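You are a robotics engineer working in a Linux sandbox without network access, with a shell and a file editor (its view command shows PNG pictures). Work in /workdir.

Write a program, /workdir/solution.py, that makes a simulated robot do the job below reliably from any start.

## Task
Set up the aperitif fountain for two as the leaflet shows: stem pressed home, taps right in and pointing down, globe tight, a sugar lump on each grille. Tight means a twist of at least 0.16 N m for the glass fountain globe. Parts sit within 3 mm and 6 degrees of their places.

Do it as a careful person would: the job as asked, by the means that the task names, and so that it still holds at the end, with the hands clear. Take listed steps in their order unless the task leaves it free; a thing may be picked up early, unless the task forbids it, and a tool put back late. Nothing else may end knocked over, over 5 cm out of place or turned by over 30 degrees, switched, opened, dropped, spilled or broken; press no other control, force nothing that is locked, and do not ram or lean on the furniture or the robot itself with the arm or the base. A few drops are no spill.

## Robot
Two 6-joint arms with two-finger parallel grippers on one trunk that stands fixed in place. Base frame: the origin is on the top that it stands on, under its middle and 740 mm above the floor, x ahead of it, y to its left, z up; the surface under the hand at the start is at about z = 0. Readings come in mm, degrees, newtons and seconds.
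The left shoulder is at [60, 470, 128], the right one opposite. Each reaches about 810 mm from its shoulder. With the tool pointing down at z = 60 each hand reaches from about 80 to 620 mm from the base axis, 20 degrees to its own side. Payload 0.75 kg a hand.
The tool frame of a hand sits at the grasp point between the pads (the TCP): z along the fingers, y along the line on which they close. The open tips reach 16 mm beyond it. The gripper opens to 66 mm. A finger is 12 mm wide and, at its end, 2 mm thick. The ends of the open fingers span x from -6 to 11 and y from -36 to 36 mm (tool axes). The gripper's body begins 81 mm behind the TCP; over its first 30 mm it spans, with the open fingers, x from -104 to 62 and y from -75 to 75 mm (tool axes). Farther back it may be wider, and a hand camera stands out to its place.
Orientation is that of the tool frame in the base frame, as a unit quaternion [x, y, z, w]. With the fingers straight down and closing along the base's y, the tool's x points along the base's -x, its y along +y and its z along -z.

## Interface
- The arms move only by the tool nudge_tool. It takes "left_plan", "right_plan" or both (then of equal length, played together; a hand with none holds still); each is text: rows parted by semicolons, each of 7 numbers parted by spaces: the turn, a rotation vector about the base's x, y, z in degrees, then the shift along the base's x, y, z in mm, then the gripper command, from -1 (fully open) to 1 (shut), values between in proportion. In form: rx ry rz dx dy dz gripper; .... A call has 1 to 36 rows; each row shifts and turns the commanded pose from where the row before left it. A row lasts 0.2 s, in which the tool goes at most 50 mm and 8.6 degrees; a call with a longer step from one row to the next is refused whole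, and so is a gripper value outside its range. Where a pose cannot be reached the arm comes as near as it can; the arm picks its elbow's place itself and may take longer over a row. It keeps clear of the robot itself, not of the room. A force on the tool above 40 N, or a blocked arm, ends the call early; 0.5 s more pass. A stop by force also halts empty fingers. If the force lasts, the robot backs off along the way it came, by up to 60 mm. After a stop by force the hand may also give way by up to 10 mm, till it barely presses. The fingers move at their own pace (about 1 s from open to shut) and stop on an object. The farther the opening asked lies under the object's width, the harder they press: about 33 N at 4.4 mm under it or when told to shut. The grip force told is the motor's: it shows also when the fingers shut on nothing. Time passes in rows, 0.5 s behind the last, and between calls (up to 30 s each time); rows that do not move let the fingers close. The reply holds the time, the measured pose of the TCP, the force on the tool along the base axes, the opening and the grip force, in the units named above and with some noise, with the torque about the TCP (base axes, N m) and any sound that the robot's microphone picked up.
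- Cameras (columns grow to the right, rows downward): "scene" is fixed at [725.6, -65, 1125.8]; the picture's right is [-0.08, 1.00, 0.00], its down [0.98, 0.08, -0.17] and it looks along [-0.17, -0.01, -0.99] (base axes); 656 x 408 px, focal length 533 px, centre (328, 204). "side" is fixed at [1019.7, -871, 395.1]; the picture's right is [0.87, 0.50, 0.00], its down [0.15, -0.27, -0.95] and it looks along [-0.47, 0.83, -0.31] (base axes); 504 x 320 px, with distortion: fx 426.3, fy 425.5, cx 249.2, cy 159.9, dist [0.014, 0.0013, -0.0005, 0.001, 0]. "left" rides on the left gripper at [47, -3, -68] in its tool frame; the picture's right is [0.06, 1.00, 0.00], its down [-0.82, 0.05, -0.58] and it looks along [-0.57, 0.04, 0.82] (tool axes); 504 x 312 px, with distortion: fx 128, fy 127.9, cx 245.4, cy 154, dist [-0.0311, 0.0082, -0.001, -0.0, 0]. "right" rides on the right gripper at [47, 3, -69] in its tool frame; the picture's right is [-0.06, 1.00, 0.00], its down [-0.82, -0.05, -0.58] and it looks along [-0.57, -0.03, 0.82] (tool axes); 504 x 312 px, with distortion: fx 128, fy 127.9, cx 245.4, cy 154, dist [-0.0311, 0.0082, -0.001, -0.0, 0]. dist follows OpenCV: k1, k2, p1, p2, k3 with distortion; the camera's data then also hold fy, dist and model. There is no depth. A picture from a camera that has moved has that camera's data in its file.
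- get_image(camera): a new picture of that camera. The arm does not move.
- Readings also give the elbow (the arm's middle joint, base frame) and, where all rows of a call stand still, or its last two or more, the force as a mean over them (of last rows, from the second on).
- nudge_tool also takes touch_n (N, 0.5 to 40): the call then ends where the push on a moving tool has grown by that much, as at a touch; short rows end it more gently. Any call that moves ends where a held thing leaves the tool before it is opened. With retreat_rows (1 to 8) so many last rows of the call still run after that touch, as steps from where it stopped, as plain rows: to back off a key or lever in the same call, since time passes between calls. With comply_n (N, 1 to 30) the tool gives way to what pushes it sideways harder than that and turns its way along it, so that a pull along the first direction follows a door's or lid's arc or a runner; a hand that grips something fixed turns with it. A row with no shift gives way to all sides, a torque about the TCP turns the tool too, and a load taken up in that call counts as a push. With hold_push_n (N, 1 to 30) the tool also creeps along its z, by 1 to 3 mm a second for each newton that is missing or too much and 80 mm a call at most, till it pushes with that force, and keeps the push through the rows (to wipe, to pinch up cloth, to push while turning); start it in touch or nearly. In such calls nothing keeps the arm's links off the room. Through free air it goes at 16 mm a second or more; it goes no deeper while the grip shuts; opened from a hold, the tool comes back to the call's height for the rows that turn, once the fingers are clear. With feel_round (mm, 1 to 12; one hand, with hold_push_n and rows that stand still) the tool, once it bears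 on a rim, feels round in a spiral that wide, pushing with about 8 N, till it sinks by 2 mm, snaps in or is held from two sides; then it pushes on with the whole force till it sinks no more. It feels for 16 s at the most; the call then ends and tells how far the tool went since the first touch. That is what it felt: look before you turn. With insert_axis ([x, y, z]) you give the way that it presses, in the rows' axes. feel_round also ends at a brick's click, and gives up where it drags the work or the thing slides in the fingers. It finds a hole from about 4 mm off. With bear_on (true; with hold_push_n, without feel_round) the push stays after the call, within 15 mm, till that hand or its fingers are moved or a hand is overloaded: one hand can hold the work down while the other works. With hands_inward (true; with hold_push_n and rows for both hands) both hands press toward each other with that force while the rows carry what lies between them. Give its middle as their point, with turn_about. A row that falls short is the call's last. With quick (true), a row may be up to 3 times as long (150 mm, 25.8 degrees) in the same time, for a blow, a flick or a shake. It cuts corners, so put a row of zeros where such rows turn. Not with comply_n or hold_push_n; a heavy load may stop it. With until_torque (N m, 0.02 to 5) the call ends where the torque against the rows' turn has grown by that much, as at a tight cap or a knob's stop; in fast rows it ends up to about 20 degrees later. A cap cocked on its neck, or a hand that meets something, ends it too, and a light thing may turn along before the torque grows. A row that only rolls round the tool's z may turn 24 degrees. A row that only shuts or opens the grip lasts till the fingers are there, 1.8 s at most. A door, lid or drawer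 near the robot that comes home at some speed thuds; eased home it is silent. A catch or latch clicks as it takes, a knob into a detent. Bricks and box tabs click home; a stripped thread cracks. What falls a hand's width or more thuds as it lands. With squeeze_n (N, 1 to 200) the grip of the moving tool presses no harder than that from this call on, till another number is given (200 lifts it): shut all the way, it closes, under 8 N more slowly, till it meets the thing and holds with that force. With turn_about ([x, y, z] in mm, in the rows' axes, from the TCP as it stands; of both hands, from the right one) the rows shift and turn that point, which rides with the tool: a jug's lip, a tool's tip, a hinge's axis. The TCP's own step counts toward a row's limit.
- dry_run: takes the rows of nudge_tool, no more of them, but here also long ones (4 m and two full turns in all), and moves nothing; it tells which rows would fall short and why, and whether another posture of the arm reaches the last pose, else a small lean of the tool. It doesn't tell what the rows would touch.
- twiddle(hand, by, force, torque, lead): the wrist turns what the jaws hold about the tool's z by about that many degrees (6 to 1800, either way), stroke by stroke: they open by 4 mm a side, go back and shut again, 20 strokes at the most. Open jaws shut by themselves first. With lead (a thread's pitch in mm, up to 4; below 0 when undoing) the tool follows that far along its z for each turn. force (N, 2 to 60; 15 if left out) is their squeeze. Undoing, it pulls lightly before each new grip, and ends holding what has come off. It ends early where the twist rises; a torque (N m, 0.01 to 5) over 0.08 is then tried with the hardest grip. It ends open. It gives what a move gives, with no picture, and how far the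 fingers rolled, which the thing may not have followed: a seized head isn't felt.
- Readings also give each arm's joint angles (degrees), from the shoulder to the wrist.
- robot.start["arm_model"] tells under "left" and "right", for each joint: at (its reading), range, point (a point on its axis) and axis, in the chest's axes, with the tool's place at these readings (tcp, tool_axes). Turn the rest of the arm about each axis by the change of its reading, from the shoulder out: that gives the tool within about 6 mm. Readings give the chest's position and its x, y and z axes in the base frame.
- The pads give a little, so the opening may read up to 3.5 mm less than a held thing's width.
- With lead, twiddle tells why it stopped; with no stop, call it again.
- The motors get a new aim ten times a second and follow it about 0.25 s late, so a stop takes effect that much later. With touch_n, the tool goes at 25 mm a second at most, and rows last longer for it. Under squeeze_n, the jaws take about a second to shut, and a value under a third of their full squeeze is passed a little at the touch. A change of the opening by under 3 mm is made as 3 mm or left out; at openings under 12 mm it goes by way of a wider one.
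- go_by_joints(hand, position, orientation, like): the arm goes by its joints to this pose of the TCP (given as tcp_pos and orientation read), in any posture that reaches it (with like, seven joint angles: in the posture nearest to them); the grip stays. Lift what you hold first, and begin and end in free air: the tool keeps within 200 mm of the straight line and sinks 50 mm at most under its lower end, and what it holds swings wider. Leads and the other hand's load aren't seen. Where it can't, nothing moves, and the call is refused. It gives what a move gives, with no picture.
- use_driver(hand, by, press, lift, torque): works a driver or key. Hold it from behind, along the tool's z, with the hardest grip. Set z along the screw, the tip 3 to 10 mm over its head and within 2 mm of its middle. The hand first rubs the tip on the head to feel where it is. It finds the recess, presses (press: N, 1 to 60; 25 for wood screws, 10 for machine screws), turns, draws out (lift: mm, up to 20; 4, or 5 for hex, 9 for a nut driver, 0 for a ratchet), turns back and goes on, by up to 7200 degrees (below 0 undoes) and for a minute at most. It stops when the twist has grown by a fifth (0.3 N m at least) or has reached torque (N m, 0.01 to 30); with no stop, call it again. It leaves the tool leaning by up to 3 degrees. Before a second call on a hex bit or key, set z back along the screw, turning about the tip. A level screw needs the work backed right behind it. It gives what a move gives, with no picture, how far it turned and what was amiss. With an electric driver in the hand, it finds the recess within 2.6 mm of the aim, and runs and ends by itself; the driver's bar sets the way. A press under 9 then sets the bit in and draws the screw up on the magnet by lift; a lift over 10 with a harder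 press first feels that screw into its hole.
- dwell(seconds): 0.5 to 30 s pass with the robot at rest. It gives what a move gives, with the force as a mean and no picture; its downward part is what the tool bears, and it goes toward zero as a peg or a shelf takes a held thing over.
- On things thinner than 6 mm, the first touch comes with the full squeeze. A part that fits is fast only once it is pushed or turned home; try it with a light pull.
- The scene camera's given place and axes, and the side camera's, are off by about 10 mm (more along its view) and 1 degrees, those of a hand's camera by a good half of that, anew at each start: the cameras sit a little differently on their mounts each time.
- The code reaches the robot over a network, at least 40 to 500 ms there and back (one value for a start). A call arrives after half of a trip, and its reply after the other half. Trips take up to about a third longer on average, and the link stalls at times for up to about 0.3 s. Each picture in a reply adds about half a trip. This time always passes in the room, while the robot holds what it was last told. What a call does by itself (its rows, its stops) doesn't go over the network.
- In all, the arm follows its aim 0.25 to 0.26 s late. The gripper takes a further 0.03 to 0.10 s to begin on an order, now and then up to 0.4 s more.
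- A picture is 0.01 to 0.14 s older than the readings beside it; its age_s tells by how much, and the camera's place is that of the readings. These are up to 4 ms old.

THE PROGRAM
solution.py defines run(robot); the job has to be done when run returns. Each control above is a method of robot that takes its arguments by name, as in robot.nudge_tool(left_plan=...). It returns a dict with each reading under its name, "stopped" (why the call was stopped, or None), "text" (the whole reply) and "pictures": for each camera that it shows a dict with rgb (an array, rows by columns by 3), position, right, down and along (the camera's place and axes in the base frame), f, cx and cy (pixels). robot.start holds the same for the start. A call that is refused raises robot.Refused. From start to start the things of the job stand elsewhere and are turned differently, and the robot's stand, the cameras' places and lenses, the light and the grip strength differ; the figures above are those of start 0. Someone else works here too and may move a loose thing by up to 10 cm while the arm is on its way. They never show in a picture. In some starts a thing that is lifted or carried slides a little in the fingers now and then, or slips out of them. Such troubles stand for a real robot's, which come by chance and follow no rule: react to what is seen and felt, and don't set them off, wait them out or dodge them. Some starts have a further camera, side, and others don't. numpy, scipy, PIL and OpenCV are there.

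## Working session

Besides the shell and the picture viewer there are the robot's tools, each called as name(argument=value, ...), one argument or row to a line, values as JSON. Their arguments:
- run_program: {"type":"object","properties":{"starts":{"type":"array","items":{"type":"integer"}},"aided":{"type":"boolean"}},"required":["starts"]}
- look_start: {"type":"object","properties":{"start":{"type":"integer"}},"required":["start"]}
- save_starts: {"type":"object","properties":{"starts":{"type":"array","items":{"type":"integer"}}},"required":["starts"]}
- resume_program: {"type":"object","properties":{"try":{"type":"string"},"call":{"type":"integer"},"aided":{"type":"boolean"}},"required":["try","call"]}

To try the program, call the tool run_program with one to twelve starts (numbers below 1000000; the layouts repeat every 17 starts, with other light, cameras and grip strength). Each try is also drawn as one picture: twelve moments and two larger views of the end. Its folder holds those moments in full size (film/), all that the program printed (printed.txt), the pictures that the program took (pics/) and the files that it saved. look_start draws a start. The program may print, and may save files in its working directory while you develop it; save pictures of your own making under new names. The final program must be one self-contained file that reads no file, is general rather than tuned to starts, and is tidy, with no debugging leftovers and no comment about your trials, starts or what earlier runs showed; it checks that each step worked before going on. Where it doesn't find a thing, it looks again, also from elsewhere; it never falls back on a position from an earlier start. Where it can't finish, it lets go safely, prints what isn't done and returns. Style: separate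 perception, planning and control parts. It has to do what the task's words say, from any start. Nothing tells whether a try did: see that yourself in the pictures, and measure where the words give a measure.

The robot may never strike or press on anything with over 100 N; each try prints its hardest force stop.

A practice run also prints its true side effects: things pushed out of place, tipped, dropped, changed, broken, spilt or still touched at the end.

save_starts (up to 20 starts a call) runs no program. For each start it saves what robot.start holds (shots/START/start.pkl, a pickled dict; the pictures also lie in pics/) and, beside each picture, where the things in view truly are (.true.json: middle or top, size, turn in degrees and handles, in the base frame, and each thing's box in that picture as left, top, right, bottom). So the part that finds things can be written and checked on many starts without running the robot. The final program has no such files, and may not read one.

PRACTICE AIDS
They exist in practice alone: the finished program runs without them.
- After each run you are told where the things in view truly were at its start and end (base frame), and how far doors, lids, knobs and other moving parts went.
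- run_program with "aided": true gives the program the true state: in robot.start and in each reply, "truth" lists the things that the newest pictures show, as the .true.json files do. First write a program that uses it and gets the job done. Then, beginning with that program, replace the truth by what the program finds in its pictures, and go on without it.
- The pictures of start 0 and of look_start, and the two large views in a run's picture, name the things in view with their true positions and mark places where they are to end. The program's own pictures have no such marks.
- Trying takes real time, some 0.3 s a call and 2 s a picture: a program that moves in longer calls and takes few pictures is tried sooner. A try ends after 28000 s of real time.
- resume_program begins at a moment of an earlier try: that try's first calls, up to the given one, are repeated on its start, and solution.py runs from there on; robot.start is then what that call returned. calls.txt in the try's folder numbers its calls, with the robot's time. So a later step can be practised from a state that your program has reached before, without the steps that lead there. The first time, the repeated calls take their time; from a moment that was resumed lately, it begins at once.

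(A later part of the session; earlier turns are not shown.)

```bash
cd /workdir; cat src/10_grasp.py src/04_parts2.py
```

```text
PAD_X = 2.0         # the middle of the pads along the tool's x
HOVER = 19.0        # how far before the mouth of its seat a carried part first stops
BACK_OFF = 38.0     # how far behind a grip the open hand begins and ends


def opening_for(width, taking=True):
    return min(width + (15 if taking else 8), Tool.OPEN)


@functools.cache
def grips(kind):
    """The ways to take a thing: TCP poses in its axes, the widths held, the pinches' middles, and costs."""
    turns = (turn(Z, [0, 180])[:, None] @ turn(Y, np.arange(0, 360, 10))).reshape(-1, 4, 4)
    found = []
    for (middle, axis, width, cost), depth in itertools.product(kind.pinches, (3, 8, 13) if kind is KEY else (3, 7, 11)):
        poses = frame(middle, axis, Z if abs(axis[2]) < 0.7 else X) @ turn(X, 90) @ turns @ shift([-PAD_X, 0, -depth])
        for gap, back, needed in ((width + 3.5, 0, 0), *((opening_for(width), back, 1.5) for back in (0, 10, 22))):
            balls = gripper_balls(gap)
            room = kind.shape.clearance(apply(poses @ shift(-back * Z), balls[:, :3])) - balls[:, 3]
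            poses = poses[np.all(room > needed + (balls[:, 4] > 2) * 3, 1)]
        found.extend((pose, width, middle, cost + (depth - 3) ** 2 / 130) for pose in poses)
    return [np.array(column) for column in zip(*found)]


class Stop:
    """Tool poses at which a thing might be taken or left, each with the ways to and from it."""

    def __init__(self, space, poses, way, taking, watched=None):
        """poses has a row for each grip; way is the thing's shift to or from there, watched a point to keep in view."""
        self.space, self.taking = space, taking
        self.joints = space.postures(np.stack([poses, poses @ shift(-BACK_OFF * Z), shift(way) @ poses]))
        self.costs = np.max(space.strain(self.joints) * np.array([1, 0.7, 0.7])[:, None, None], 0)
        if watched is not None:
            aside = angle_between(apply(inverse(poses), watched) - EYE, GAZE)
            self.costs += np.clip((aside - 36) / 10, 0, 1.5)

    def best(self, row, width, least_slack=0):
        """The cost and the column of the best pose in a row that keeps clear of everything, or only grazes it."""
        columns = np.argsort(self.costs[row])[:80]
        there, behind, under_way = self.joints[:, row, columns]
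        opened = self.space.slack(np.stack([there, (2 * there + behind) / 3, behind]), opening_for(width, self.taking)).min(0)
        slack = np.minimum(opened, self.space.slack(under_way, width))
        tightness = np.square(np.maximum(7 - slack, 0) / 6) + 0.6 * np.maximum(-slack, 0)
        costs = np.where(slack > least_slack, self.costs[row, columns] + tightness, np.inf)
        return costs.min(), columns[costs.argmin()]


@dataclasses.dataclass
class Transfer:
    """How one hand takes a thing to a goal. The thing's axes are first changed to alike ones."""
    cost: float
    side: str = None
    alike: np.ndarray = None
    grip: np.ndarray = None     # the TCP in the thing's axes
    middle: np.ndarray = None   # the point between the pads, in the tool's axes
    width: float = None
    goal: np.ndarray = None
    lift: np.ndarray = None     # the thing's first shift
    detour: bool = False        # whether the goal is only a stop on the way to a seat


def plan_transfer(space, kind, pose, goals, way, lift=45 * Z, limit=np.inf):
    """The best way for one arm to take a thing from its pose to one of some goals, which it nears from way."""
    poses, widths, middles, costs = grips(kind)
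    ends = (goals[:, None] @ kind.alike).reshape(-1, 4, 4)
    take = Stop(space, pose @ kind.alike @ poses[:, None], lift, True)
    leave = Stop(space, ends @ poses[:, None], way, False, apply(goals[0], FITS[kind].tip) if len(goals) == 1 else None)
    least = costs + take.costs.min(1) + leave.costs.min(1)
    best = Transfer(limit)
    for row in np.argsort(least):
        if least[row] >= best.cost - 0.15:
            break
        taking, variant = take.best(row, widths[row], -3.5)
        if costs[row] + taking + leave.costs[row].min() < best.cost:
            leaving, end = leave.best(row, widths[row])
            if costs[row] + taking + leaving < best.cost:
                turned = kind.alike[end % len(kind.alike)]
                best = Transfer(costs[row] + taking + leaving, space.side, kind.alike[variant] @ inverse(turned),
                                turned @ poses[row], apply(inverse(poses[row]), middles[row]), widths[row],
                                goals[end // len(kind.alike)], lift)
    return best


def plan_either(room, part, pose, goals, way, lift=45 * Z, limit=np.inf):
    """The best transfer of a part from a pose to one of some goals, by either hand."""
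    best = Transfer(limit)
    for side in SIDES:
        plan = plan_transfer(Space(room, side, [part], alone=True), part.kind, pose, goals, way, lift, best.cost)
        best = plan if plan.side else best
    return best


def approach(seat):
    return seat.way() * (FITS[seat.kind].depth + HOVER)


def plan_seating(room, part, pose, seat, limit=np.inf):
    return plan_either(room, part, pose, seat.pose()[None], approach(seat), limit=limit)


def plan_leaving(room, side, part, goals, way):
    """The best of some goals for a part as it lies in a hand: the cost, the goal, and the part's alike axes for it."""
    kind, space = part.kind, Space(room, side, alone=True)
    ends = (goals[:, None] @ kind.alike).reshape(-1, 4, 4)
    watched = apply(goals[0], FITS[kind].tip) if len(goals) == 1 else None
    cost, end = Stop(space, (ends @ inverse(part.local))[None], way, False, watched).best(0, space.tool.gap + 1, -1)
    return cost, goals[end // len(kind.alike)], inverse(kind.alike[end % len(kind.alike)])


def free_spots(room, part):
    """Spots on the table or a board with room for a part, spread over what the arms reach."""
    grid = GRID[::3, ::3]
    grid = grid + Z * room.ground(grid)[..., None]
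    free = (grid[..., 0] > 200) & (grid[..., 0] < room.front - 60)
    free &= cv2.morphologyEx(grid[..., 2], cv2.MORPH_GRADIENT, disc(1)) == 0
    for shape, pose in room.clutter + [(body.shape, body.pose()) for body in room.bodies if body is not part and body.known]:
        for height in (7, 35):
            free[free] = shape.clearance(apply(inverse(pose), grid[free] + height * Z)) > 6
    roomy = 3 * CELL * cv2.distanceTransform(free.astype(np.uint8), cv2.DIST_L2, 5) - part.shape.radius
    merit = np.minimum(roomy, 40) + 3 * np.minimum(roomy, 8)
    spots = []
    for x, y, side in [(*wish, side) for wish in ((450, 330), (370, 130), (340, 30), (520, 200), (340, 250)) for side in (1, -1)]:
        spots.append(grid.reshape(-1, 3)[(merit - norm(grid - [x, side * y, 0]) / 5).argmax()])
        merit[norm(grid - spots[-1]) < 45] = -np.inf
    return np.array(spots)


def plan_laying_down(room, side, part):
    """A pose on a free spot for a held part, firmly lying if that can be, and the part's alike axes for it."""
    spots = shift(free_spots(room, part))[:, None]
    for ups in (part.kind.rests, part.kind.ups, [part.pose()[2, :3]]):
        goals = (spots @ lying_poses(part.kind, 20, ups)).reshape(-1, 4, 4)
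        cost, goal, alike = plan_leaving(room, side, part, goals, 25 * Z)
        if cost < 12:
            return goal, alike
    return None, None


def plan_detour(room, part, seat, limit):
    """A transfer that lays a part down elsewhere or otherwise, so that a hand can then take it to a seat."""
    best, spots = Transfer(limit), sorted(free_spots(room, part), key=lambda spot: norm(spot - part.middle()))
    for count, (ups, spot) in enumerate(itertools.product((part.kind.rests, [part.pose()[2, :3]]), spots)):
        for rest in shift(spot) @ lying_poses(part.kind, 36, ups):
            plan = plan_either(room, part, part.pose(), rest[None], 25 * Z, limit=best.cost)
            if plan.side:
                plan.cost += plan_seating(room, part, rest, seat, best.cost - plan.cost).cost
                best = dataclasses.replace(plan, detour=True) if plan.cost < best.cost - 0.01 else best
        if best.side and best.cost < 3 + count / 2:
            break
    return best


def plan_pairing(room, parts, seats):
    """Pairs parts with seats so that all can get there, if need be by a detour; gives the easiest pair and its transfer."""
    plans = {(part, seat): plan_seating(room, part, part.pose(), seat) for part in parts for seat in seats}
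    hard = {pair for pair, plan in plans.items() if plan.cost > 6}

    def cost(pair):
        return 6 if pair in hard else min(plans[pair].cost + 2 * plans[pair].detour, 30)

    while True:
        pairs = min((list(zip(order, seats)) for order in itertools.permutations(parts, len(seats))), key=lambda pairs: sum(map(cost, pairs)))
        unsettled = [pair for pair in pairs if pair in hard]
        if not unsettled:
            return *min(pairs, key=cost), plans[min(pairs, key=cost)]
        hard.remove(unsettled[0])
        detour = plan_detour(room, *unsettled[0], plans[unsettled[0]].cost - 2)
        plans[unsettled[0]] = detour if detour.side else plans[unsettled[0]]


def awkwardness(room, poses):
    """How hard it is for the arms to work at the two ends of the plinth, for each of some poses of it."""
    bearings = np.arange(-110, 111, 20)
    slants = turn(Z, bearings)[:, None] @ turn(Y, [200, 212, 226]) @ HALF_TURN[:, None, None]
    tools = (HALF_TURN @ shift([RING_X, 0, 135]))[:, None, None, None] @ slants
    past_the_stem = np.square(np.maximum(np.abs(bearings) - 90, 0) / 20)[:, None]
    ends = []
    for side in SIDES:
        space = Space(room, side, [body for body in room.bodies if body.kind is not LEAFLET], alone=True)
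        joints = space.postures(poses[:, None, None, None, None] @ tools)
        strain = space.strain(joints) + past_the_stem
        chosen = strain <= np.minimum(np.partition(strain.min(2), 2, axis=2)[:, :, None, 2:3], 6)
        strain[chosen] += np.square(np.maximum(7 - space.slack(joints[chosen], 30, most=7), 0) / 4)
        ends.append(np.minimum(np.where(chosen, strain, np.inf).min((2, 3)), 6).mean(2))
    left, right = ends
    return np.minimum((left + right[:, ::-1]).min(1), np.minimum(left, right).sum(1) + 3.5)


def plan_plinth(room, plinth):
    """A transfer that slides the plinth, as little as will do, to where the arms work well on it; None if it may stay."""
    steps = np.array(list(itertools.product(range(-120, 21, 20), range(-80, 81, 20), [0], [0], [0], range(-90, 91, 15))), float)
    outline = np.column_stack([rounded(250, 120, (45, 29)), np.full(28, 4)])
    rim = np.vstack([along(a, b, 8) for a, b in zip(outline, np.roll(outline, 1, 0))])
    obstacles = Space(room, "left", [plinth], alone=True).obstacles

    def clearance(step):
        points = apply(nudged(plinth.pose(), step), np.vstack([rim, rim + 14 * Z]))
        return min(shape.clearance(apply(inverse(pose), points)).min() for shape, pose in obstacles)

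    wanted = min(clearance(np.zeros(6)) - 1, 10)
    steps = np.array([step for step in steps if all(clearance(share * step) > wanted for share in np.linspace(1, 0, 7)[:-1])])
    goals = nudged(plinth.pose(), steps)
    costs = awkwardness(room, goals) + 0.6 * steps.any(1) + norm(steps) / 120
    least, best = costs[~steps.any(1)][0], None
    for i in np.argsort(costs)[:200]:
        if costs[i] < least:
            plan = plan_either(room, plinth, plinth.pose(), goals[[i]], 0 * Z, 0 * Z, min(2 * (least - costs[i]), 7))
            least, best = (costs[i] + plan.cost / 2, plan) if plan.side else (least, best)
    return best


def plan_stroke(space, pose, choices, costs):
    """The longest turn, clockwise about the z of a pose, that one of some grips allows.

    Gives that grip as it is at the beginning, and the angle.
    """
    step, count = 6, 60
    turned = turn(Z, -step * np.arange(count)) @ choices[:, None]
    joints = space.postures(pose @ turned)
    good = space.strain(joints) < 1.3
    good[good] = space.slack(joints[good], Tool.OPEN) > 5
    onward = good & np.roll(good, -1, 1) & (np.abs(np.roll(joints, -1, 1) - joints).max(2) < 3 * step)
    runs = np.cumprod([np.roll(onward, -i, 1) for i in range(20)], 0)
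    strains = np.minimum(space.strain(joints), 9)
    merit = sum(run * (1 - 0.4 * np.roll(strains, -i, 1)) for i, run in enumerate(runs)) - 8 * costs[:, None]
    row, first = np.unravel_index(merit.argmax(), merit.shape)
    return turned[row, first], step * runs[:, row, first].sum()


SLAB, SOCKET_TOP, RING_X, BOARD_TOP = 19.5, 38.0, 70.0, 8.0
HEAD_END, HEAD_TOP, TAP_HEIGHT, BARREL_X = 22.0, 155.8, 144.0, 48.0


def plinth_shape():
    shape = Shape(2.0).prism(rounded(250, 120, (45, 29)), 0, SLAB).box(33.8, 27.4, SLAB, SOCKET_TOP)
    shape.mouth(rectangle(21, 15), shift(Z * SOCKET_TOP))
    for side in (1, -1):
        shape.turned([(0, SLAB), (28.8, SLAB), (28.1, 24.4), (0, 24.4)], shift(X * side * RING_X))
        shape.mouth(circle(25.1, 40), shift([side * RING_X, 0, 24.4]))
    return shape


def board_shape(side):
    """The board for the stem (side 1) or for the globe (side -1) with the holders on it."""
    shape = Shape(3.0).box(290, 270, 0, BOARD_TOP).box(9.5, 19.6, BOARD_TOP, 29, shift([-36.7 * side, -25, 0]))
    for x in (20, 90):
        shape.turned([(11, BOARD_TOP), (11, 22), (0, 22)], shift([x * side, -25, 0]))
    if side > 0:
        return shape.box(34, 28, BOARD_TOP, 21.5, shift([-30, 70, 0]))
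    return shape.turned([(26, BOARD_TOP), (26, 13.7), (0, 13.7)], shift(65 * Y))


def leaflet_shape():
    """The leaning card, from the middle of its lower edge; x points out of its face."""
    shape = Shape(8.0, bevels=apply(turn(Y, -27), SPOKES)).box(4, 420, 0, 297, turn(Y, -27) @ shift(-2 * X))
    return shape.solid([(x, y, z) for y in (-210, 210) for x, z in ((-5, 0), (-140, 262), (-195, 0))], opaque=False)


def stem_shape():
    shape = Shape(1.5).box(20, 13.4, 2, 18.2).box(2 * HEAD_END, 24.8, 132.2, HEAD_TOP)
    shape.turned([(0, 18.2), (17, 18.2), (17, 22.4), (7.5, 30.3), (8, 40), (12.4, 55.2), (7.15, 86.6),
                  (7.25, 100), (7.05, 117.5), (12, 132.2)]).turned([(5, HEAD_TOP), (5, 167), (0, 167)])
    for side in (1, -1):
        shape.mouth(rectangle(11.7, 11.7), frame([side * HEAD_END, 0, TAP_HEIGHT], side * X, Z))
    return shape


def glass_shape():
    """Its tint changes at the edge of the foot, in the middle of the bowl's wall, and at both edges of the brim."""
    shape = Shape(1.5, shade=1, glassy=True)
    shape.turned([(0, 0), (24, 0), (24, 4), (9.4, 14.8), (20.3, 30), (25.8, 61), (25.9, 82), (0, 82)], opaque=False)
    shape.surface([(0, 0), (24, 0), (24, 4), (8, 15.5)]).surface([(8, 15.5), (17.6, 30.5), (23.2, 61), (24, 72), (25.3, 82)])
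    return shape.surface([(25.9, 81.9), (25.9, 82), (23.5, 82), (23.5, 81.9)])


def grille_shape():
    return Shape(1.5).turned([(0, 0), (20, 0), (20, 7), (29.2, 7), (29.2, 10)]).tube(27.8, 29.2, 10, 16)


def tap_shape():
    """From the face of its collar, with x along the pipe."""
    pipe, barrel = frame(np.zeros(3), X, Y), shift(X * BARREL_X)
    shape = Shape(1.0).box(10, 10, -17.3, 0, pipe).turned([(0, 0), (8.8, 0), (8.8, 2.2), (5.65, 2.2), (5.65, 39)], pipe)
    shape.turned([(0, -20.7), (3, -20.7), (4.7, -8.7), (10, -8.7), (10, 12.3), (0, 12.3)], barrel)
    return shape.mouth(circle(6, 16), barrel @ shift(12.3 * Z))


def key_shape():
    shape = Shape(1.0).box(27.4, 4.6, 21, 29.5)
    return shape.turned([(0, 0), (2.7, 0), (4, 2), (4, 15.5), (8, 15.5), (8, 17), (7, 17), (7, 30), (0, 30)])


def globe_shape():
    shape = Shape(2.0).turned([(0, 0), (19, 0), (19, 14), (0, 14)])
    shape.turned([(19, 14), (34.8, 22.7), (46.3, 36.2), (50, 51.8), (46.3, 67.5), (37, 78.7), (28, 86)], opaque=False)
    return shape.turned([(0, 86), (28, 86), (28, 104), (0, 104)]).mouth(circle(23.3, 40), shift(104 * Z))


def around(middle, axis, first, width, cost, angles):
    """Pinches across a round piece, with the closing axis turned from the first by some angles."""
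    return [(middle, apply(turn(axis, angle), first), width, cost) for angle in angles]


HALF_TURN, ROUND = turn(Z, [0, 180]), turn(Z, np.arange(0, 360, 15))

PLINTH = Kind("plinth", plinth_shape(), "pale", 0.33, pinches=[(32 * Z, X, 33.8, 0), (32 * Z, Y, 27.4, 0)])
BOARDS = (Kind("stem board", board_shape(1), "blue"), Kind("globe board", board_shape(-1), "blue"))
LEAFLET = Kind("leaflet", leaflet_shape(), "pale")
STEM = Kind("stem", stem_shape(), "pale", 0.35, [Y], [X, Z], alike=HALF_TURN,
            pinches=around(101 * Z, Z, X, 14.4, 0, range(0, 180, 15)) + [(144 * Z, X, 44, 0.7), (144 * Z, Y, 24.8, 0.7)])
GLASS = Kind("glass", glass_shape(), "green", 0.22, [Z], [leaning(15), X], [(69 * Z, Y, 51.7, 0)], ROUND)
GRILLE = Kind("grille", grille_shape(), "pale", 0.42, [Z], [leaning(17)], [(12 * Z, Y, 58.4, 0)], ROUND)
LUMP = Kind("sugar lump", Shape(1.5).box(27, 18, -5.8, 5.8), "pale", 0.45, [Z], [Y, X],
            [(3.5 * Z, Y, 18, 0), (3.5 * Z, X, 27, 0.2)], turn([0 * Z, X, Y, Z], 180))
TAP = Kind("tap", tap_shape(), "brass", 0.35, [Y, -Y, leaning(15)], [Z, -Z],
           around(23 * X, X, Y, 11.3, 0.2, range(0, 180, 15)) + around([BARREL_X, 0, 1.5], Z, Y, 20, 0, range(-45, 46, 15)))
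KEY = Kind("key", key_shape(), "dark", 0.33, [[0.3, 1, 0], [-0.3, 1, 0]], [Z, Y, -Z], alike=HALF_TURN,
           pinches=around(24 * Z, Z, Y, 14, 0, (-15, 0, 15)) + [(25.2 * Z, X, 27.4, 0.3)])
GLOBE = Kind("globe", globe_shape(), "green", 0.42, [Z, leaning(55)], [leaning(103), leaning(113)], [(96 * Z, Y, 56, 0)], ROUND)
FLAT = (PLINTH, *BOARDS)


@dataclasses.dataclass
class Fit:
    """How a kind of part is handled and goes into its seat."""
    way: np.ndarray     # out of the seat, in the part's axes
    tip: np.ndarray     # the point that goes in first
    depth: float        # how far it goes in
    inside: float       # how near to home it has to get to be surely past the seat's mouth
    play: float         # how far off the middle it can sit there
    probe: float        # the push with which it seeks the mouth, in N
    force: float        # the most push with which it goes home, in N
    squeeze: float      # in N
    weight: float       # in N
    thread: float = 0   # the last part of the way, which it has to be screwed


FITS = {STEM: Fit(Z, 2 * Z, 16, 12.5, 0.3, 4.5, 30, 200, 1.5),
        GLASS: Fit(Z, 0 * Z, 5, 2.5, 0.8, 3, 1.5, 18, 0.8),
        GRILLE: Fit(Z, 0 * Z, 7, 3.5, 1.5, 1.5, 1.5, 15, 0.3),
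        LUMP: Fit(Z, -5.8 * Z, 3, 3.5, 1.5, 1.5, 0, 8, 0),
        TAP: Fit(X, -17.3 * X, 17.3, 13.5, 0.5, 3, 6, 200, 0.4),
        KEY: Fit(Z, 0 * Z, 15.5, 12, 0.4, 3, 12, 200, 0.1),
        GLOBE: Fit(Z, 0 * Z, 11, 8, 0.3, 1.5, 1.5, 25, 2, 6),
        PLINTH: Fit(Z, 0 * Z, 0, 0, 0, 0, 0, 200, 0)}
TIGHT = 0.2     # the twist that makes the globe tight with some to spare, in N m


@dataclasses.dataclass(eq=False)
class Seat:
    """A place for a kind of part on the thing that takes it."""
    kind: Kind
    host: object
    local: np.ndarray
    unscrewed: float = 0    # how much of the way is still to be screwed
    part: object = None     # the part that is in it
    done: bool = False      # whether that has been seen to sit right
    mendings: int = 0       # how often it had to be put right

    def pose(self):
        return self.host.pose() @ self.local

    def way(self):
        """The direction out of it."""
        return self.pose()[:3, :3] @ FITS[self.kind].way

    def offset(self, part):
        """Where the tip of a part is from its place, in the seat's axes."""
        tip = FITS[self.kind].tip
        return apply(inverse(self.pose()) @ part.pose(), tip) - tip

    def height(self, part):
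        """How far a part still has to go in."""
        return self.offset(part) @ FITS[self.kind].way

    def aside(self, part):
        return self.offset(part) - self.height(part) * FITS[self.kind].way

    def holds(self, part):
        """Whether a part sits well within the limits of the task, leaving aside what has to be screwed."""
        off = distance(part.pose(), self.pose())[1] if self.kind.alike is not ROUND else angle_between(part.pose()[:3, 2], self.way())
        return norm(self.aside(part)) < 2.3 and self.height(part) < 1.5 + self.unscrewed and off < 4.5

    def rests_on(self, other):
        """Whether its part stands on that of another seat."""
        return self.host is other.host and norm((place(self.local) - place(other.local))[:2]) < 1 and self.local[2, 3] > other.local[2, 3]

    def holding(self, part, height, aside=0):
        """The TCP that holds a part, as it lies in the fingers, at some height before its place."""
        return self.pose() @ shift(FITS[self.kind].way * height + aside) @ inverse(part.local)


# The leaflet's steps in their order: the part, the kind of thing that takes it, and its places on each of those.
STEPS = ((STEM, PLINTH, [shift(20.3 * Z)]),
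         (GLASS, PLINTH, shift([[RING_X, 0, SLAB], [-RING_X, 0, SLAB]])),
         (GRILLE, PLINTH, shift([[RING_X, 0, 94.5], [-RING_X, 0, 94.5]])),
         (LUMP, PLINTH, shift([[RING_X, 0, 110], [-RING_X, 0, 110]])),
         (TAP, STEM, HALF_TURN @ shift([HEAD_END, 0, TAP_HEIGHT])),
         (KEY, TAP, [shift([BARREL_X, 0, -3.2])]),
         (GLOBE, STEM, [shift(HEAD_TOP * Z)]))
```

```bash
cd /workdir; cat src/11_hand.py src/06_belief.py
```

```text
# ======================================================================================
# Control
# ======================================================================================

class Trouble(Exception):
    """A step did not go as planned."""


class Hand:
    """Drives one arm and its gripper.

    Friction gives each joint some play: the command has to lead by a certain angle before the joint
    follows. That lead is known roughly for either direction and is learned from every free move.
    The joints are springs, so a further lead makes the hand push.
    """

    PARKED = np.array([0, -20, 100, 0, 90, 0.0])
    PLAY = np.array([0.14, 0.78, 0.42, 0.2, 0.22, 0.3])
    STIFFNESS = np.array([170, 270, 400, 62, 65, 10]) * RAD * 1000   # N mm for each degree

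    def __init__(self, robot, room, side, pair):
        self.robot, self.room, self.side, self.pair = robot, room, side, pair
        self.tool = room.tools[side]
        self.linkage = self.tool.parent
        self.arm = self.linkage.arm
        self.command, self.command_sure = self.linkage.joints, False
        self.opening = Tool.OPEN
        self.pinch = np.zeros(3)                        # the point between the pads at which it holds
        self.match = 0.0                                # how well its camera has shown what it holds
        self.heard = ""
        self.learned = np.zeros((2, 6))
        self.weight = 0.0                               # of what it carries, in N
        self.push = np.zeros(3)                         # the force that it is to exert ...
        self.push_point = np.zeros(3)                   # ... at this point in the tool's axes
        self.reply = robot.start

    def levers(self, joints, point):
        """How a point in the tool's axes moves with each joint, in mm for a radian, as columns."""
        motions = self.arm.joint_twists(joints) / RAD
        return motions[:3] + np.cross(motions[3:].T, apply(self.arm.tcp(joints), point)).T

    def leads(self, joints):
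        """The leads at which the joints begin to move down and up, as two rows."""
        forearm, wrist, tcp = (self.levers(joints, p)[2] / 1000 for p in (
            apply(inverse(self.arm.tcp(joints)), place(self.arm.links(joints)[2])), -Z * self.arm.tool, np.zeros(3)))
        sag = forearm * [0, 1.2, 0, 0, 0, 0] + wrist * [0, 1.3, 0.3, 0, 0, 0] + tcp * [0, 1.0, 0.6, 2.7, 1.0, 0]
        play = self.PLAY + np.abs(sag) * [0, 0.3, 0.3, 0, 0, 0]
        load = self.push @ self.levers(joints, self.push_point) + self.weight * tcp * 1000
        return sag + load / self.STIFFNESS + np.outer([-1, 1], play) + self.learned

    def note(self, reply):
        """Takes in a reply; tells whether the robot stopped early, after which it commands both arms to where they are."""
        self.reply = reply
        self.heard += str(reply.get("heard", ""))
        self.room.read(reply)
        for hand in self.pair.values() if reply["stopped"] else ():
            hand.command, hand.command_sure = hand.linkage.joints, False
        if "left the tool" in reply["text"]:
            raise Trouble(f"what the {self.side} hand held slipped out of it")
        if "out of reach" in reply["text"]:
            self.command_directly(self.linkage.joints)
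            raise Trouble(f"the {self.side} hand cannot reach that far")
        return bool(reply["stopped"])

    def command_directly(self, joints):
        """Lets the robot itself go to a posture, which also tells its exact command."""
        pose = self.arm.tcp(joints)
        self.command, self.command_sure = joints, False
        with contextlib.suppress(self.robot.Refused):
            self.command_sure = not self.note(self.robot.go_by_joints(
                hand=self.side, position=place(pose).tolist(), like=np.insert(joints, 2, 0).tolist(),
                orientation=Rotation.from_matrix(pose[:3, :3]).as_quat().tolist()))

    def send(self, commands, **options):
        """Plays joint commands, one a row; tells whether the robot stopped early."""
        commands = np.vstack([self.command, commands])
        poses = self.arm.tcp(commands)
        far, turned = distance(poses[1:], poses[:-1])
        parts = 1 + np.maximum(far / 46, turned / 8).astype(int)
        commands = np.vstack([np.linspace(a, b, n + 1)[1:] for a, b, n in zip(commands, commands[1:], parts)])
        grip = 1 - 2 * self.opening / Tool.OPEN
        for first in range(0, len(commands), 36):
            poses = self.arm.tcp(np.vstack([self.command, commands[first:first + 36]]))
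            rows = np.roll(difference(poses[1:], poses[:-1]), 3, 1)
            plan = "; ".join(" ".join(f"{value:.4f}" for value in (*row, grip)) for row in rows)
            try:
                reply = self.robot.nudge_tool(**{self.side + "_plan": plan}, **options)
            except self.robot.Refused as refusal:
                raise Trouble(f"the robot refused a move ({refusal})") from None
            if self.note(reply):
                return True
            self.command = commands[first:first + 36][-1]
        return False

    def follow(self, path, speed, free=True, **options):
        """Moves the true joints along a path at that many mm a row, easing in and out.

        After a free move the command eases back into the play, so that the joints do not creep on.
        """
        start = self.linkage.joints
        path = np.vstack([start, np.asarray(path) - self.linkage.offsets])
        poses = self.arm.tcp(path)
        lengths = np.maximum(distance(poses[1:], poses[:-1])[0], norm(np.diff(path, axis=0) * [9, 9, 7, 5, 5, 4]))
        marks = np.concatenate([[0], np.cumsum(lengths + 1e-6)])
        count = 1 + int(marks[-1] / speed + 0.7)
        paces = np.minimum(1, np.minimum(np.arange(count) + 1, count - np.arange(count)) / 2.5)
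        targets = np.stack([np.interp(np.cumsum(paces) / paces.sum() * marks[-1], marks, q) for q in path.T], 1)
        down, up = self.leads(start)
        lean = np.clip((self.command - start - down) / np.maximum(up - down, 0.1), 0, 1)
        commands, run = [], np.zeros(6)
        for target, step in zip(targets, np.diff(np.vstack([start, targets]), axis=0)):
            lean = np.clip(lean + step / 0.04, 0, 1)
            run = np.where(run * step > 0, run + step, step)
            down, up = self.leads(target)
            commands.append(target + down + lean * (up - down))
        aim = commands[-1]
        if free:
            commands += [aim, aim, aim + (0.5 - lean) * (up - down) * [0, 0.6, 0.5, 0, 0, 0]]
        stopped = self.send(commands, **options)
        if free and not stopped:
            self._learn(aim, run)
        return stopped

    def _learn(self, aim, run):
        """Moves the leads of the direction in which each joint last ran toward those that it needed."""
        surplus = np.clip(aim - self.linkage.joints - self.leads(self.linkage.joints), -0.7, 0.7)
        news = np.where(np.outer([-1, 1], run) > 0.1, surplus * [0.35, 0.5, 0.3, 0.2, 0.2, 0.2], 0)
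        self.learned += news + 0.4 * news[::-1]
        middle, half = self.learned.mean(0), np.diff(self.learned, axis=0)[0] / 2
        self.learned = middle + np.outer([-1, 1], np.clip(half, -0.5 * self.PLAY, 0.6 * self.PLAY))

    def postures(self, poses):
        """The true joint angles that bring the true TCP to each of some poses in turn."""
        like = self.linkage.joints + self.linkage.offsets
        path = self.arm.nearest(inverse(self.linkage.stand) @ poses @ inverse(self.linkage.rest @ self.tool.local), like)
        if not np.abs(np.diff(np.vstack([like, path]), axis=0)).max() < 25:
            raise Trouble(f"the {self.side} hand cannot reach that far")
        return path

    def glide(self, goal, speed=12, **options):
        """Moves the TCP straight to a pose."""
        now = self.tool.pose()
        far, turned = distance(goal, now)
        shares = np.linspace(0, 1, 2 + int(far / 8 + turned / 3))[1:]
        return self.follow(self.postures(nudged(now, np.outer(shares, difference(goal, now)))), speed, **options)

    def travel(self, goal, speed=40):
        """Goes round all that is in the way to a pose of the TCP, or to a posture."""
        space = Space(self.room, self.side)
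        posture = goal if goal.ndim == 1 else space.postures(goal)
        path = None if np.isnan(posture[0]) else space.route(posture, max(self.tool.gap, self.opening))
        if path is None:
            raise Trouble(f"the {self.side} hand finds no way")
        if self.follow(path, speed) or f"{self.side} forearm leant" in self.reply["text"]:
            raise Trouble(f"the {self.side} arm met something on its way")
        if not self.command_sure and space.slack(posture, self.tool.gap, True) > 15:
            self.command_directly(self.command)

    def settle(self, goal, tolerance, point=np.zeros(3), weights=np.eye(3), tries=4):
        """Corrects the pose till a point in the tool's axes misses by less than the tolerance; gives the miss.

        The shoulder, which has most play, is left out of corrections that hardly need it.
        """
        for left in range(tries, -1, -1):
            now, joints = self.tool.pose(), self.linkage.joints + self.linkage.offsets
            miss = np.concatenate([weights @ (apply(goal, point) - apply(now, point)), 0.4 * difference(goal, now)[3:]])
            if norm(miss) < tolerance or not left:
                return norm(miss)
            rows = np.vstack([weights @ self.levers(joints, point) * RAD, 0.4 * self.arm.joint_twists(joints)[3:] / RAD])
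            step = np.linalg.solve(rows.T @ rows + 0.002 * np.eye(6), rows.T @ miss)
            rows[:, 1] = 0
            without = np.linalg.solve(rows.T @ rows + 0.002 * np.eye(6), rows.T @ miss)
            if self.follow([joints + (without if norm(rows @ without - miss) < 0.6 * tolerance else step)], 6):
                raise Trouble(f"the {self.side} hand met something")

    def press(self, goal, way, point, most, force=0.0, lead=2.5):
        """Feels its way to a pose from the side of way, pushing harder where it sticks, up to some force.

        It ends early at a sound. Gives how far a point in the tool's axes still is from its goal.
        """
        def height():
            return (apply(self.tool.pose(), point) - apply(goal, point)) @ way

        self.push_point, self.heard, gap = point, "", self.tool.gap
        for _ in range(30):
            before = height()
            if before < 0.3 or self.heard:
                break
            self.push = -force * way
            stopped = self.glide(shift(way * (before - lead)) @ goal, 3, free=False)
            if not self.heard and (stopped or abs(self.tool.gap - gap) > 2.5):
                raise Trouble(f"what the {self.side} hand pressed jammed or came loose in its fingers")
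            if before - height() < 0.6:
                if force >= most:
                    break
                force = min(force + max(1.5, most / 6), most)
        return height()

    def back_off(self):
        self.glide(self.tool.pose() @ shift(-BACK_OFF * Z), 8, free=False)

    def relax(self):
        """Stops pushing and stays where it is."""
        self.push = np.zeros(3)
        easy = self.linkage.joints + self.leads(self.linkage.joints).mean(0)
        self.send([(self.command + easy) / 2, easy])

    def set_jaws(self, opening, squeeze=200):
        self.opening = opening
        self.send([self.command], squeeze_n=squeeze)
        for _ in range(3):
            if opening < 1 and self.reply[self.side + "_gripper_force"] > 1 or abs(self.tool.gap - opening) < 2.5:
                break
            self.send([self.command] * 2)


class Belief:
    """The joint uncertainty of everything that is estimated: an extended Kalman filter."""

    SIZE = 180

    def __init__(self):
        self.error = np.zeros(self.SIZE)
        self.covariance = np.zeros((self.SIZE, self.SIZE))
        self.members = []

    def claim(self, member, sigma):
        first = self.members[-1].slot.stop if self.members else 0
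        self.members.append(member)
        member.slot = slice(first, first + len(sigma))
        self.forget(member.slot, np.diag(np.square(sigma)))

    def forget(self, slot, covariance):
        self.covariance[slot], self.covariance[:, slot] = 0, 0
        self.covariance[slot, slot] = covariance

    def propose(self, link, information, pull):
        """Tries the error that best explains a measured motion; link takes errors to that motion."""
        cross = self.covariance @ link.T
        gain = np.linalg.inv(np.eye(len(link)) + information @ link @ cross)
        self.error = cross @ gain @ (pull + information @ link @ self.error)

    def accept(self, link, information):
        cross = self.covariance @ link.T
        self.covariance -= cross @ np.linalg.solve(np.eye(len(link)) + information @ link @ cross, information) @ cross.T
        self.covariance = (self.covariance + self.covariance.T) / 2
        for member in self.members:
            member.absorb(self.error[member.slot])
        self.discard()

    def discard(self):
        self.error = np.zeros(self.SIZE)


class Frame:
    """A pose that is estimated, relative to a parent or to the room."""

    def __init__(self, belief, local, sigma, parent=None):
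        self.belief, self.local, self.parent = belief, local, parent
        belief.claim(self, sigma)

    def absorb(self, error):
        self.local = nudged(self.local, error) if error.any() else self.local

    def pose(self):
        error = self.belief.error[self.slot]
        local = nudged(self.local, error) if error.any() else self.local
        return self.parent.pose() @ local if self.parent else local

    def motion(self):
        """The motion of space with which it moves for each error of the belief, as columns."""
        if not self.parent:
            columns, outer = np.zeros((6, self.belief.SIZE)), np.eye(4)
        else:
            columns, outer = self.parent.motion(), self.parent.pose()
        columns[:, self.slot] += carried(outer) @ twists(self.local)
        return columns

    def _spread(self, sigma, axes):
        """The covariance of steps of that size in some axes, which are given in the room."""
        if axes is None:
            return np.diag(np.square(sigma))
        inner = inverse(self.parent.pose()) @ axes if self.parent else axes
        steps = np.linalg.solve(twists(self.local), carried(inner) @ twists(np.eye(4))) * sigma
        return steps @ steps.T

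    def reset(self, parent, pose, sigma, axes=None):
        """Puts it at a pose in the room, from now on carried by that parent."""
        self.parent = parent
        self.local = inverse(parent.pose()) @ pose if parent else pose
        self.belief.forget(self.slot, self._spread(sigma, axes))

    def loosen(self, sigma, axes=None):
        self.belief.covariance[self.slot, self.slot] += self._spread(sigma, axes)

    def doubt(self, other, point):
        """How uncertain the place of a point on it is, seen from another frame."""
        link = self.motion() - other.motion()
        link = link[:3] + np.cross(link[3:].T, point).T
        return np.sqrt(np.trace(link @ self.belief.covariance @ link.T))


class Linkage:
    """The true place of an arm's end: each joint is read with an offset, and the arm stands shifted."""

    def __init__(self, belief, arm):
        self.belief, self.arm = belief, arm
        self.values = np.zeros(9)
        self.joints, self.rest = np.zeros(6), np.eye(4)
        belief.claim(self, [0.7, 0.7, 0.7, 3, 3, 3, 9, 9, 5])

    @property
    def offsets(self):
        return (self.values + self.belief.error[self.slot])[:6]

    @property
    def stand(self):
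        return shift((self.values + self.belief.error[self.slot])[6:])

    def absorb(self, error):
        self.values = self.values + error

    def read(self, joints, tcp):
        self.joints, self.rest = joints, inverse(self.arm.tcp(joints)) @ tcp

    def pose(self):
        return self.stand @ self.arm.tcp(self.joints + self.offsets) @ self.rest

    def motion(self):
        columns = np.zeros((6, self.belief.SIZE))
        columns[:, self.slot] = np.hstack([carried(self.stand) @ self.arm.joint_twists(self.joints + self.offsets),
                                           np.eye(6)[:, :3]])
        return columns


class Tool(Frame):
    """The true TCP. It wanders a little about the end of its linkage as the arm moves."""

    WANDER = np.array([0.9, 0.9, 0.9, 0.2, 0.2, 0.2])
    OPEN = 66.0

    def __init__(self, belief, arm):
        super().__init__(belief, np.eye(4), self.WANDER, Linkage(belief, arm))
        self.gap = self.OPEN

    def read(self, joints, tcp, gap):
        kept = np.exp(-np.abs(joints - self.parent.joints).sum() / 60)
        self.local = nudged(np.eye(4), kept * difference(self.local, np.eye(4)))
        self.belief.covariance[self.slot] *= kept
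        self.belief.covariance[:, self.slot] *= kept
        self.loosen(self.WANDER * np.sqrt(1 - kept ** 2))
        self.parent.read(joints, tcp)
        self.gap = gap

    def fingers(self):
        return [(shape, self.pose() @ shift(Y * side * self.gap / 2)) for side, shape in FINGERS.items()]


class Body(Frame):
    """A thing in the room."""

    def __init__(self, belief, kind, pose, sigma):
        super().__init__(belief, pose, sigma)
        self.kind, self.shape = kind, kind.shape
        self.known = True       # false while it has to be looked for
        self.match = None       # the share of its edges that the last picture showed where expected
        self.inspected = False  # whether it has been seen from close by since it was last moved

    def middle(self):
        return apply(self.pose(), self.shape.middle)

    def seen(self):
        return (self.match or 0) > self.kind.least_match


def cross_entropy(score, size, spreads, count=300):
    """The best point of a score over standard normal variables, sought with ever sharper responses."""
    random = np.random.default_rng(0)
    mean, covariance = np.zeros(size), np.eye(size) * 1.5
    for spread in spreads:
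        samples = random.multivariate_normal(mean, covariance, count)
        samples[0] = mean
        elite = samples[np.argsort(-score(samples, spread))[:count // 12]]
        mean, covariance = elite.mean(0), np.cov(elite.T) * 1.3 + np.eye(size) * 2e-4
    return mean


def sight(body, camera, picture, blockers):
    """Fits a body's edges in a picture and lets the belief learn from it if they match.

    Gives the share of the edges that match, or None if too little of the body is in view.
    """
    belief = body.belief
    picture.pose = camera.pose()
    edges = Edges(picture, body.shape, body.pose(), blockers)
    if edges.count < 14:
        return None
    link = body.motion() - camera.motion()
    values, vectors = np.linalg.eigh(link @ belief.covariance @ link.T)
    root = vectors * np.sqrt(np.maximum(values, 1e-14))
    blur = np.sqrt(np.mean(np.square(edges.rows(body.pose()) @ root).sum(1)))
    if blur > 1.6:
        centre = shift(body.middle())
        steps = np.linalg.solve(twists(centre), root)
        thinned = slice(None, None, 1 + edges.count // 120)
        points, normals = apply(inverse(centre) @ body.pose(), edges.local[thinned]), edges.normals[thinned]

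        def score(samples, spread):
            pixels = picture.pixels(apply(inverse(picture.pose) @ nudged(centre, samples @ steps.T), points))
            return edges.layer.respond(pixels, normals, spread).mean(1) - 0.003 * np.square(samples).sum(1)

        best = cross_entropy(score, 6, [s for s in (6, 6, 4, 4, 2, 2, 1, 1) if s < 1.3 * blur])
        belief.error = belief.covariance @ link.T @ np.linalg.lstsq(root.T, best, rcond=None)[0]
    for reach, width in ((5, 2.2), (3, 1.2), (2, 0.8))[int(blur < 0.8):]:
        picture.pose = camera.pose()
        edges = Edges(picture, body.shape, body.pose(), blockers)
        if edges.count < 10:
            belief.discard()
            return None
        edges.search(reach)
        for _ in range(2):
            information, pull = edges.information(body.pose(), width)
            belief.propose(link, information, pull)
            picture.pose = camera.pose()
    match = edges.match(body.pose())
    surprise = norm(np.linalg.lstsq(root, link @ belief.error, rcond=None)[0])
    if match > body.kind.least_match and surprise < 6.5:
        belief.accept(link, information)
    else:
        belief.discard()
        match = min(match, body.kind.least_match)
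    picture.pose = camera.pose()
    return match
```

```bash
cd /workdir; cat src/07_search.py src/07_search2.py src/09_space.py
```

```text
def lying_poses(kind, step, ups=None):
    """Ways in which a thing can lie with its middle over the origin, on the plane z = 0."""
    poses = []
    for up in ups or kind.ups:
        upright = inverse(frame(np.zeros(3), up, X if abs(unit(up)[0]) < 0.7 else Z)) @ shift(-kind.shape.middle)
        upright = shift(-Z * apply(upright, kind.shape.hull)[:, 2].min()) @ upright
        same = angle_between(kind.alike[:, :3, :3] @ up, up) < 1
        poses.extend(turn(Z, np.arange(0, 360 / same.sum(), step if same.sum() < 5 else 360)) @ upright)
    return poses


def fitness(edges, pixels, spread):
    """How well edges at those pixels agree with the picture's edges and with what stands out in it."""
    picture, rim = edges.picture, edges.contours
    inner, outer = (sample(picture.standout, pixels[..., rim, :] + s * edges.normals[rim]) for s in (-1.5, 2))
    return edges.layer.respond(pixels, edges.normals, spread).mean(-1) + (inner - outer).sum(-1) / max(rim.sum(), 1)


# How far a fit may stray from its first pose.
FREE, FIRM, STILL = np.array([[6, 6, 5, 14, 14, 14], [6, 6, 1, 0.6, 0.6, 14], [0.2] * 6])


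def polish(kind, pose, views, spread=FREE):
    """Fits a pose to the edges in several views: pairs of a picture and what may hide things in it.

    Gives the pose, the share of edges that match, and a score to compare fits by.
    """
    middle, first = shift(kind.shape.middle), pose
    prior = np.diag(spread ** -2)
    for reach, width in ((6, 3), (4, 2), (3, 1.2), (2, 0.8)):
        seen = [Edges(picture, kind.shape, pose, blockers) for picture, blockers in views]
        seen = [edges.search(reach) for edges in seen if edges.count > 5]
        for _ in range(2):
            information, pull, steps = prior, -prior @ difference(pose @ middle, first @ middle), twists(pose @ middle)
            for more, further in (edges.information(pose, width) for edges in seen):
                information, pull = information + steps.T @ more @ steps, pull + steps.T @ further
            pose = nudged(pose @ middle, np.linalg.solve(information, pull)) @ inverse(middle)
    if not seen:
        return pose, 0, 0
    shares = unit([edges.count for edges in seen]) ** 2
    match = shares @ [edges.match(pose) for edges in seen]
    score = shares @ [fitness(edges, edges.picture.project(apply(pose, edges.local)), 0) for edges in seen]
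    return pose, match, match + score / 2


def best_fit(kind, poses, shifts, views, count=8, spread=FREE):
    """The best fit of a thing that is near one of some poses, shifted by one of some shifts."""
    guesses = []
    for pose in poses:
        scores = np.zeros(len(shifts))
        for picture, blockers in views:
            edges = Edges(picture, kind.shape, pose, blockers, spacing=3)
            if edges.count > 5:
                scores += fitness(edges, picture.project(apply(pose, edges.local) + shifts[:, None]), 1)
        guesses.append((scores.max(), shift(shifts[scores.argmax()]) @ pose))
    chosen = []
    for _, pose in sorted(guesses, key=lambda guess: -guess[0]):
        if len(chosen) < count and all(distance(pose @ kind.alike, other)[1].min() > 20 for other in chosen):
            chosen.append(pose)
    return max((polish(kind, pose, views, spread) for pose in chosen), key=lambda fit: fit[2])


def fit_lying(kind, spot, views, reach, tumbled=False):
    """The best fit of a thing near a spot: lying firmly on it, unless a leaning or raised pose is clearly better."""
    def fit(ups, heights, count, spread):
        poses = shift(spot) @ lying_poses(kind, 8 if kind.shape.radius > 60 else 15, ups)
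        steps = np.arange(-reach, reach + 1, 3)
        return best_fit(kind, poses, np.array(list(itertools.product(steps, steps, heights))), views, count, spread)

    firm, free = fit(kind.rests, [0], 4, FIRM), fit(kind.ups, [0, 4, 9], 8, FREE)
    best = firm if firm[2] > free[2] - 0.04 else free
    if tumbled and best[1] < kind.least_match + 0.15:
        anyhow = fit(kind.leanings, [0, 6], 12, FREE)
        best = best if best[2] > anyhow[2] - 0.06 else anyhow
    return best


def tinge(kind, pose, views):
    """How much of a thing's own colour there is just inside its contour."""
    hues = []
    for picture, blockers in views:
        edges = Edges(picture, kind.shape, pose, blockers)
        hues.extend(sample(picture.hues[kind.colour], edges.pixels - 2 * edges.normals)[edges.contours] if edges.count else [])
    return np.mean(hues or 0)


def slid(pose, toward, pinch):
    """A pose moved toward another as far as sliding and turning between the pads allows, whose pose is pinch."""
    slip = difference(inverse(pinch) @ toward @ inverse(pose) @ pinch, np.eye(4)) * [1, 0, 1, 0, 1, 0]
    return pinch @ nudged(np.eye(4), slip) @ inverse(pinch) @ pose


def fit_held(part, pinch, views):
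    """The best fit of a thing that may have slid and turned between the pads, whose pose is pinch."""
    steps = np.arange(-10, 10.1, 1.25)
    poses = turn_about(place(pinch), pinch[:3, 1], np.arange(-66, 67, 6)) @ part.pose()
    return best_fit(part.kind, poses, np.array(list(itertools.product(steps, [0], steps))) @ pinch[:3, :3].T, views, 4)


CELL = 3.0
GRID = np.stack(np.meshgrid(np.arange(-90, 810, CELL), np.arange(-720, 720, CELL), 0, indexing="ij"), -1)[:, :, 0]


def from_above(picture, image, height):
    """An image in a picture's pixels as seen from straight above, at some height; zero out of view."""
    pixels = picture.project(GRID + height * Z)
    return sample(image.astype(np.float32), pixels) * picture.inside(pixels, 1)


def stencil(shape, pose, line):
    """A filter that responds to a shape's outline as seen along a line, and not to what is round it."""
    halo = 2 + int(shape.radius / 40)
    half = int(shape.radius * norm(line / line[2]) / CELL) + halo + 2
    inside = np.zeros((2 * half + 1,) * 2, np.uint8)
    for corners in shape.corners:
        points = (corners - shape.middle) @ pose[:3, :3].T
        cells = (points - points[:, 2:] * line / line[2])[:, 1::-1] / CELL + half
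        cv2.fillConvexPoly(inside, cv2.convexHull((cells * 16).round().astype(np.int32)), 1, shift=4)
    ring = cv2.dilate(inside, disc(halo + 1)) - cv2.dilate(inside, disc(1))
    return (inside / inside.sum() - ring / ring.sum()).astype(np.float32) / 2


def likely_poses(kind, picture, evidence, allowed, poses=None, line=-Z):
    """The few places where a thing's outline best fits evidence from -1 to 1, as scores and poses."""
    poses = poses or lying_poses(kind, min(20, 700 / kind.shape.radius))
    heights = [round(apply(pose, kind.shape.middle)[2]) + 4 for pose in poses]
    charts = {height: from_above(picture, evidence, height) for height in set(heights)}
    best, which = np.zeros(allowed.shape, np.float32), np.zeros(allowed.shape, int)
    for i, (pose, height) in enumerate(zip(poses, heights)):
        scores = cv2.filter2D(charts[height], -1, stencil(kind.shape, pose, line), borderType=cv2.BORDER_CONSTANT)
        which[scores > best] = i
        best = np.maximum(best, scores)
    best *= allowed
    found = []
    while len(found) < 4 and best.max() > 0.1:
        cell = np.unravel_index(best.argmax(), best.shape)
        found.append((best[cell], shift(GRID[cell]) @ poses[which[cell]]))
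        best[norm(GRID - GRID[cell]) < kind.shape.radius + 8] = 0
    return found


# ======================================================================================
# Planning
# ======================================================================================

class Space:
    """Where one arm is free to go, as the room is believed to be now. Joint angles are the true ones."""

    def __init__(self, room, side, ignored=(), alone=False):
        self.side, self.tool = side, room.tools[side]
        self.arm = copy.copy(self.tool.parent.arm)
        self.arm.shoulder = apply(self.tool.parent.stand, self.arm.shoulder)
        self.joints = self.tool.parent.joints + self.tool.parent.offsets
        self.load = np.zeros((0, 5))
        self.obstacles = room.clutter + room.suspect
        for body in room.bodies:
            if body.parent is self.tool:
                self.carry(body.kind, body.local)
            elif body not in ignored and body.known:
                self.obstacles.append((body.shape, body.pose()))
        if not alone:
            self.obstacles.append(room.arm_as_balls(OTHER[side], gripper_balls(room.tools[OTHER[side]].gap)))

    def carry(self, kind, pose_in_tool):
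        self.load = np.column_stack([apply(pose_in_tool, kind.balls[:, :3]), kind.balls[:, 3:]])

    def postures(self, poses):
        """The joint angles for tool poses, well away from limits and singularities; else NaN."""
        joints = self.arm.solve(poses)[0]
        good = np.all((joints > self.arm.limits[:, 0] + 9) & (joints < self.arm.limits[:, 1] - 9), -1)
        return np.where((good & (joints[..., 2] > 31) & (joints[..., 4] > 17))[..., None], joints, np.nan)

    @staticmethod
    def strain(joints):
        """A cost that grows toward a stretched elbow, a straight wrist and the ends of the rolls."""
        def under(value, comfortable, span):
            return np.square(np.maximum(comfortable - value, 0) / span)

        rolls = under(-np.abs(joints[..., 3]), -110, 50) + under(-np.abs(joints[..., 5]), -140, 30)
        return np.nan_to_num(under(joints[..., 2], 58, 20) + under(joints[..., 4], 38, 16) + rolls, nan=np.inf)

    def slack(self, joints, gap, loaded=False, most=40.0):
        """How much room the arm has beyond its margins, in each of many postures."""
        flat = np.reshape(joints, (-1, 6))
        result, reached = np.full(len(flat), -np.inf), np.flatnonzero(~np.isnan(flat[:, 0]))
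        at_tool = np.vstack([gripper_balls(gap), self.load]) if loaded else gripper_balls(gap)
        for chunk in np.array_split(reached, 1 + len(reached) // 400) if len(reached) else ():
            centres, radii, margins = arm_balls(self.arm, flat[chunk], at_tool)
            keep_off = np.broadcast_to(radii + margins, centres.shape[:-1])
            off_its_base = norm((centres - self.arm.shoulder)[..., :2]) - np.where(np.arange(len(radii))[::-1] < len(at_tool), 90, -np.inf)
            free = np.minimum(np.minimum(centres[..., 2], off_its_base) - keep_off, most)
            for shape, pose in self.obstacles:
                near = norm(centres - apply(pose, shape.middle)) - shape.radius - keep_off < free
                if near.any():
                    room = shape.clearance(apply(inverse(pose), centres[near])) - keep_off[near]
                    free[near] = np.minimum(free[near], room)
            result[chunk] = free.min(1)
        return result.reshape(np.shape(joints)[:-1])

    def _passable(self, starts, ends, gap, wanted):
        """Whether straight joint moves keep clear; wanted gives the slack needed for each TCP place."""
        count = int(np.clip(np.abs(ends - starts).max() / 2.5, 4, 45))
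        path = starts + np.linspace(0, 1, count + 1)[1:, None, None] * (ends - starts)
        return np.all(self.slack(path, gap, True, 25) >= wanted(place(self.arm.tcp(path))), 0)

    def route(self, goal, gap):
        """Postures, straight between which the arm and its load get to the goal; None if there are none."""
        ends = np.array([self.joints, goal])
        places, slacks = place(self.arm.tcp(ends)), self.slack(ends, gap, True) - 2
        random = np.random.default_rng(0)
        for comfort, growth in ((22, 0.25), (9, 0.1)):
            def wanted(tcp):
                return np.minimum(comfort, (slacks + growth * norm(tcp[..., None, :] - places)).min(-1))

            if self._passable(ends[:1], ends[1:], gap, wanted)[0]:
                return [goal]
            for spread in (0.4, 1, 1.6):
                between = ends[0] + random.uniform(0, 1, (60, 1)) * (ends[1] - ends[0])
                vias = between + spread * random.normal([0, -14, 0, 0, 0, 0], [12, 12, 16, 18, 16, 18], (60, 6))
                vias = self.postures(self.arm.tcp(vias))
                vias = vias[self.slack(vias, gap, True) > comfort]
                if not len(vias):
                    continue
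                cost = norm((vias[:, None] - ends) * [2, 2, 1.5, 1, 1, 0.7])
                leaving, arriving = (np.flatnonzero(self._passable(end[None], vias, gap, wanted)) for end in ends)
                pairs = sorted(itertools.product(leaving, arriving),
                               key=lambda p: cost[p[0], 0] + cost[p[1], 1] + 1.5 * norm(vias[p[0]] - vias[p[1]]))
                for a, b in pairs[:12]:
                    if a == b or self._passable(vias[[a]], vias[[b]], gap, wanted)[0]:
                        return [vias[a], vias[b], goal]
        return None

    def views(self, point, reach, keep_off):
        """Postures in which the hand's camera sees a point from that far, and the directions it looks in."""
        tilts = [(0, 0)] + list(itertools.product((18, 34, 50, 66, 80), range(0, 360, 30)))
        turns = np.array([turn(Z, bearing) @ turn(Y, 180 - tilt) @ turn(Z, roll)
                          for tilt, bearing in tilts for roll in range(0, 360, 30)])
        aim = unit([-0.22, 0, 1])
        joints = self.postures(shift(point) @ turns @ shift(-EYE - reach * aim))
        good = self.slack(joints, Tool.OPEN, True) > keep_off
        return joints[good], turns[good, :3, :3] @ aim


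def plan_view(room, side, point, reach, earlier=(), keep_off=12, but=None):
    """The best posture to see a point from, and its line of sight, which differs from earlier ones."""
    space = Space(room, side)
    blockers = [(shape, inverse(at)) for shape, at in room.blockers(side, but)]
    around_it = point + 14 * np.vstack([np.eye(3), -np.eye(3), np.zeros((2, 3))])
    best = (np.inf, None, None)
    for more in range(0, 150, 30):
        if more / 25 > best[0]:
            break
        joints, sights = space.views(point, reach + more, keep_off)
        costs = space.strain(joints) + norm(joints - space.joints) / 200 + more / 25
        costs += angle_between(sights, -Z) / (45 if len(earlier) else 25)
        if but is not None and but.shape.glassy:
            costs += 2 * (angle_between(sights, -Z) > 58)
        for line in earlier:
            costs += 6 * np.square(sights @ unit(line)) ** 2
        for i in np.argsort(costs)[:30]:
            if costs[i] < best[0]:
                eye, near = point - sights[i] * (reach + more), around_it - sights[i] * 24
                hidden = np.any([shape.hides(apply(at, eye), apply(at, near)) for shape, at in blockers], 0)
                best = min(best, (costs[i] + 6 * hidden.mean(), joints[i], sights[i]), key=lambda view: view[0])
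    return best[1:]
```

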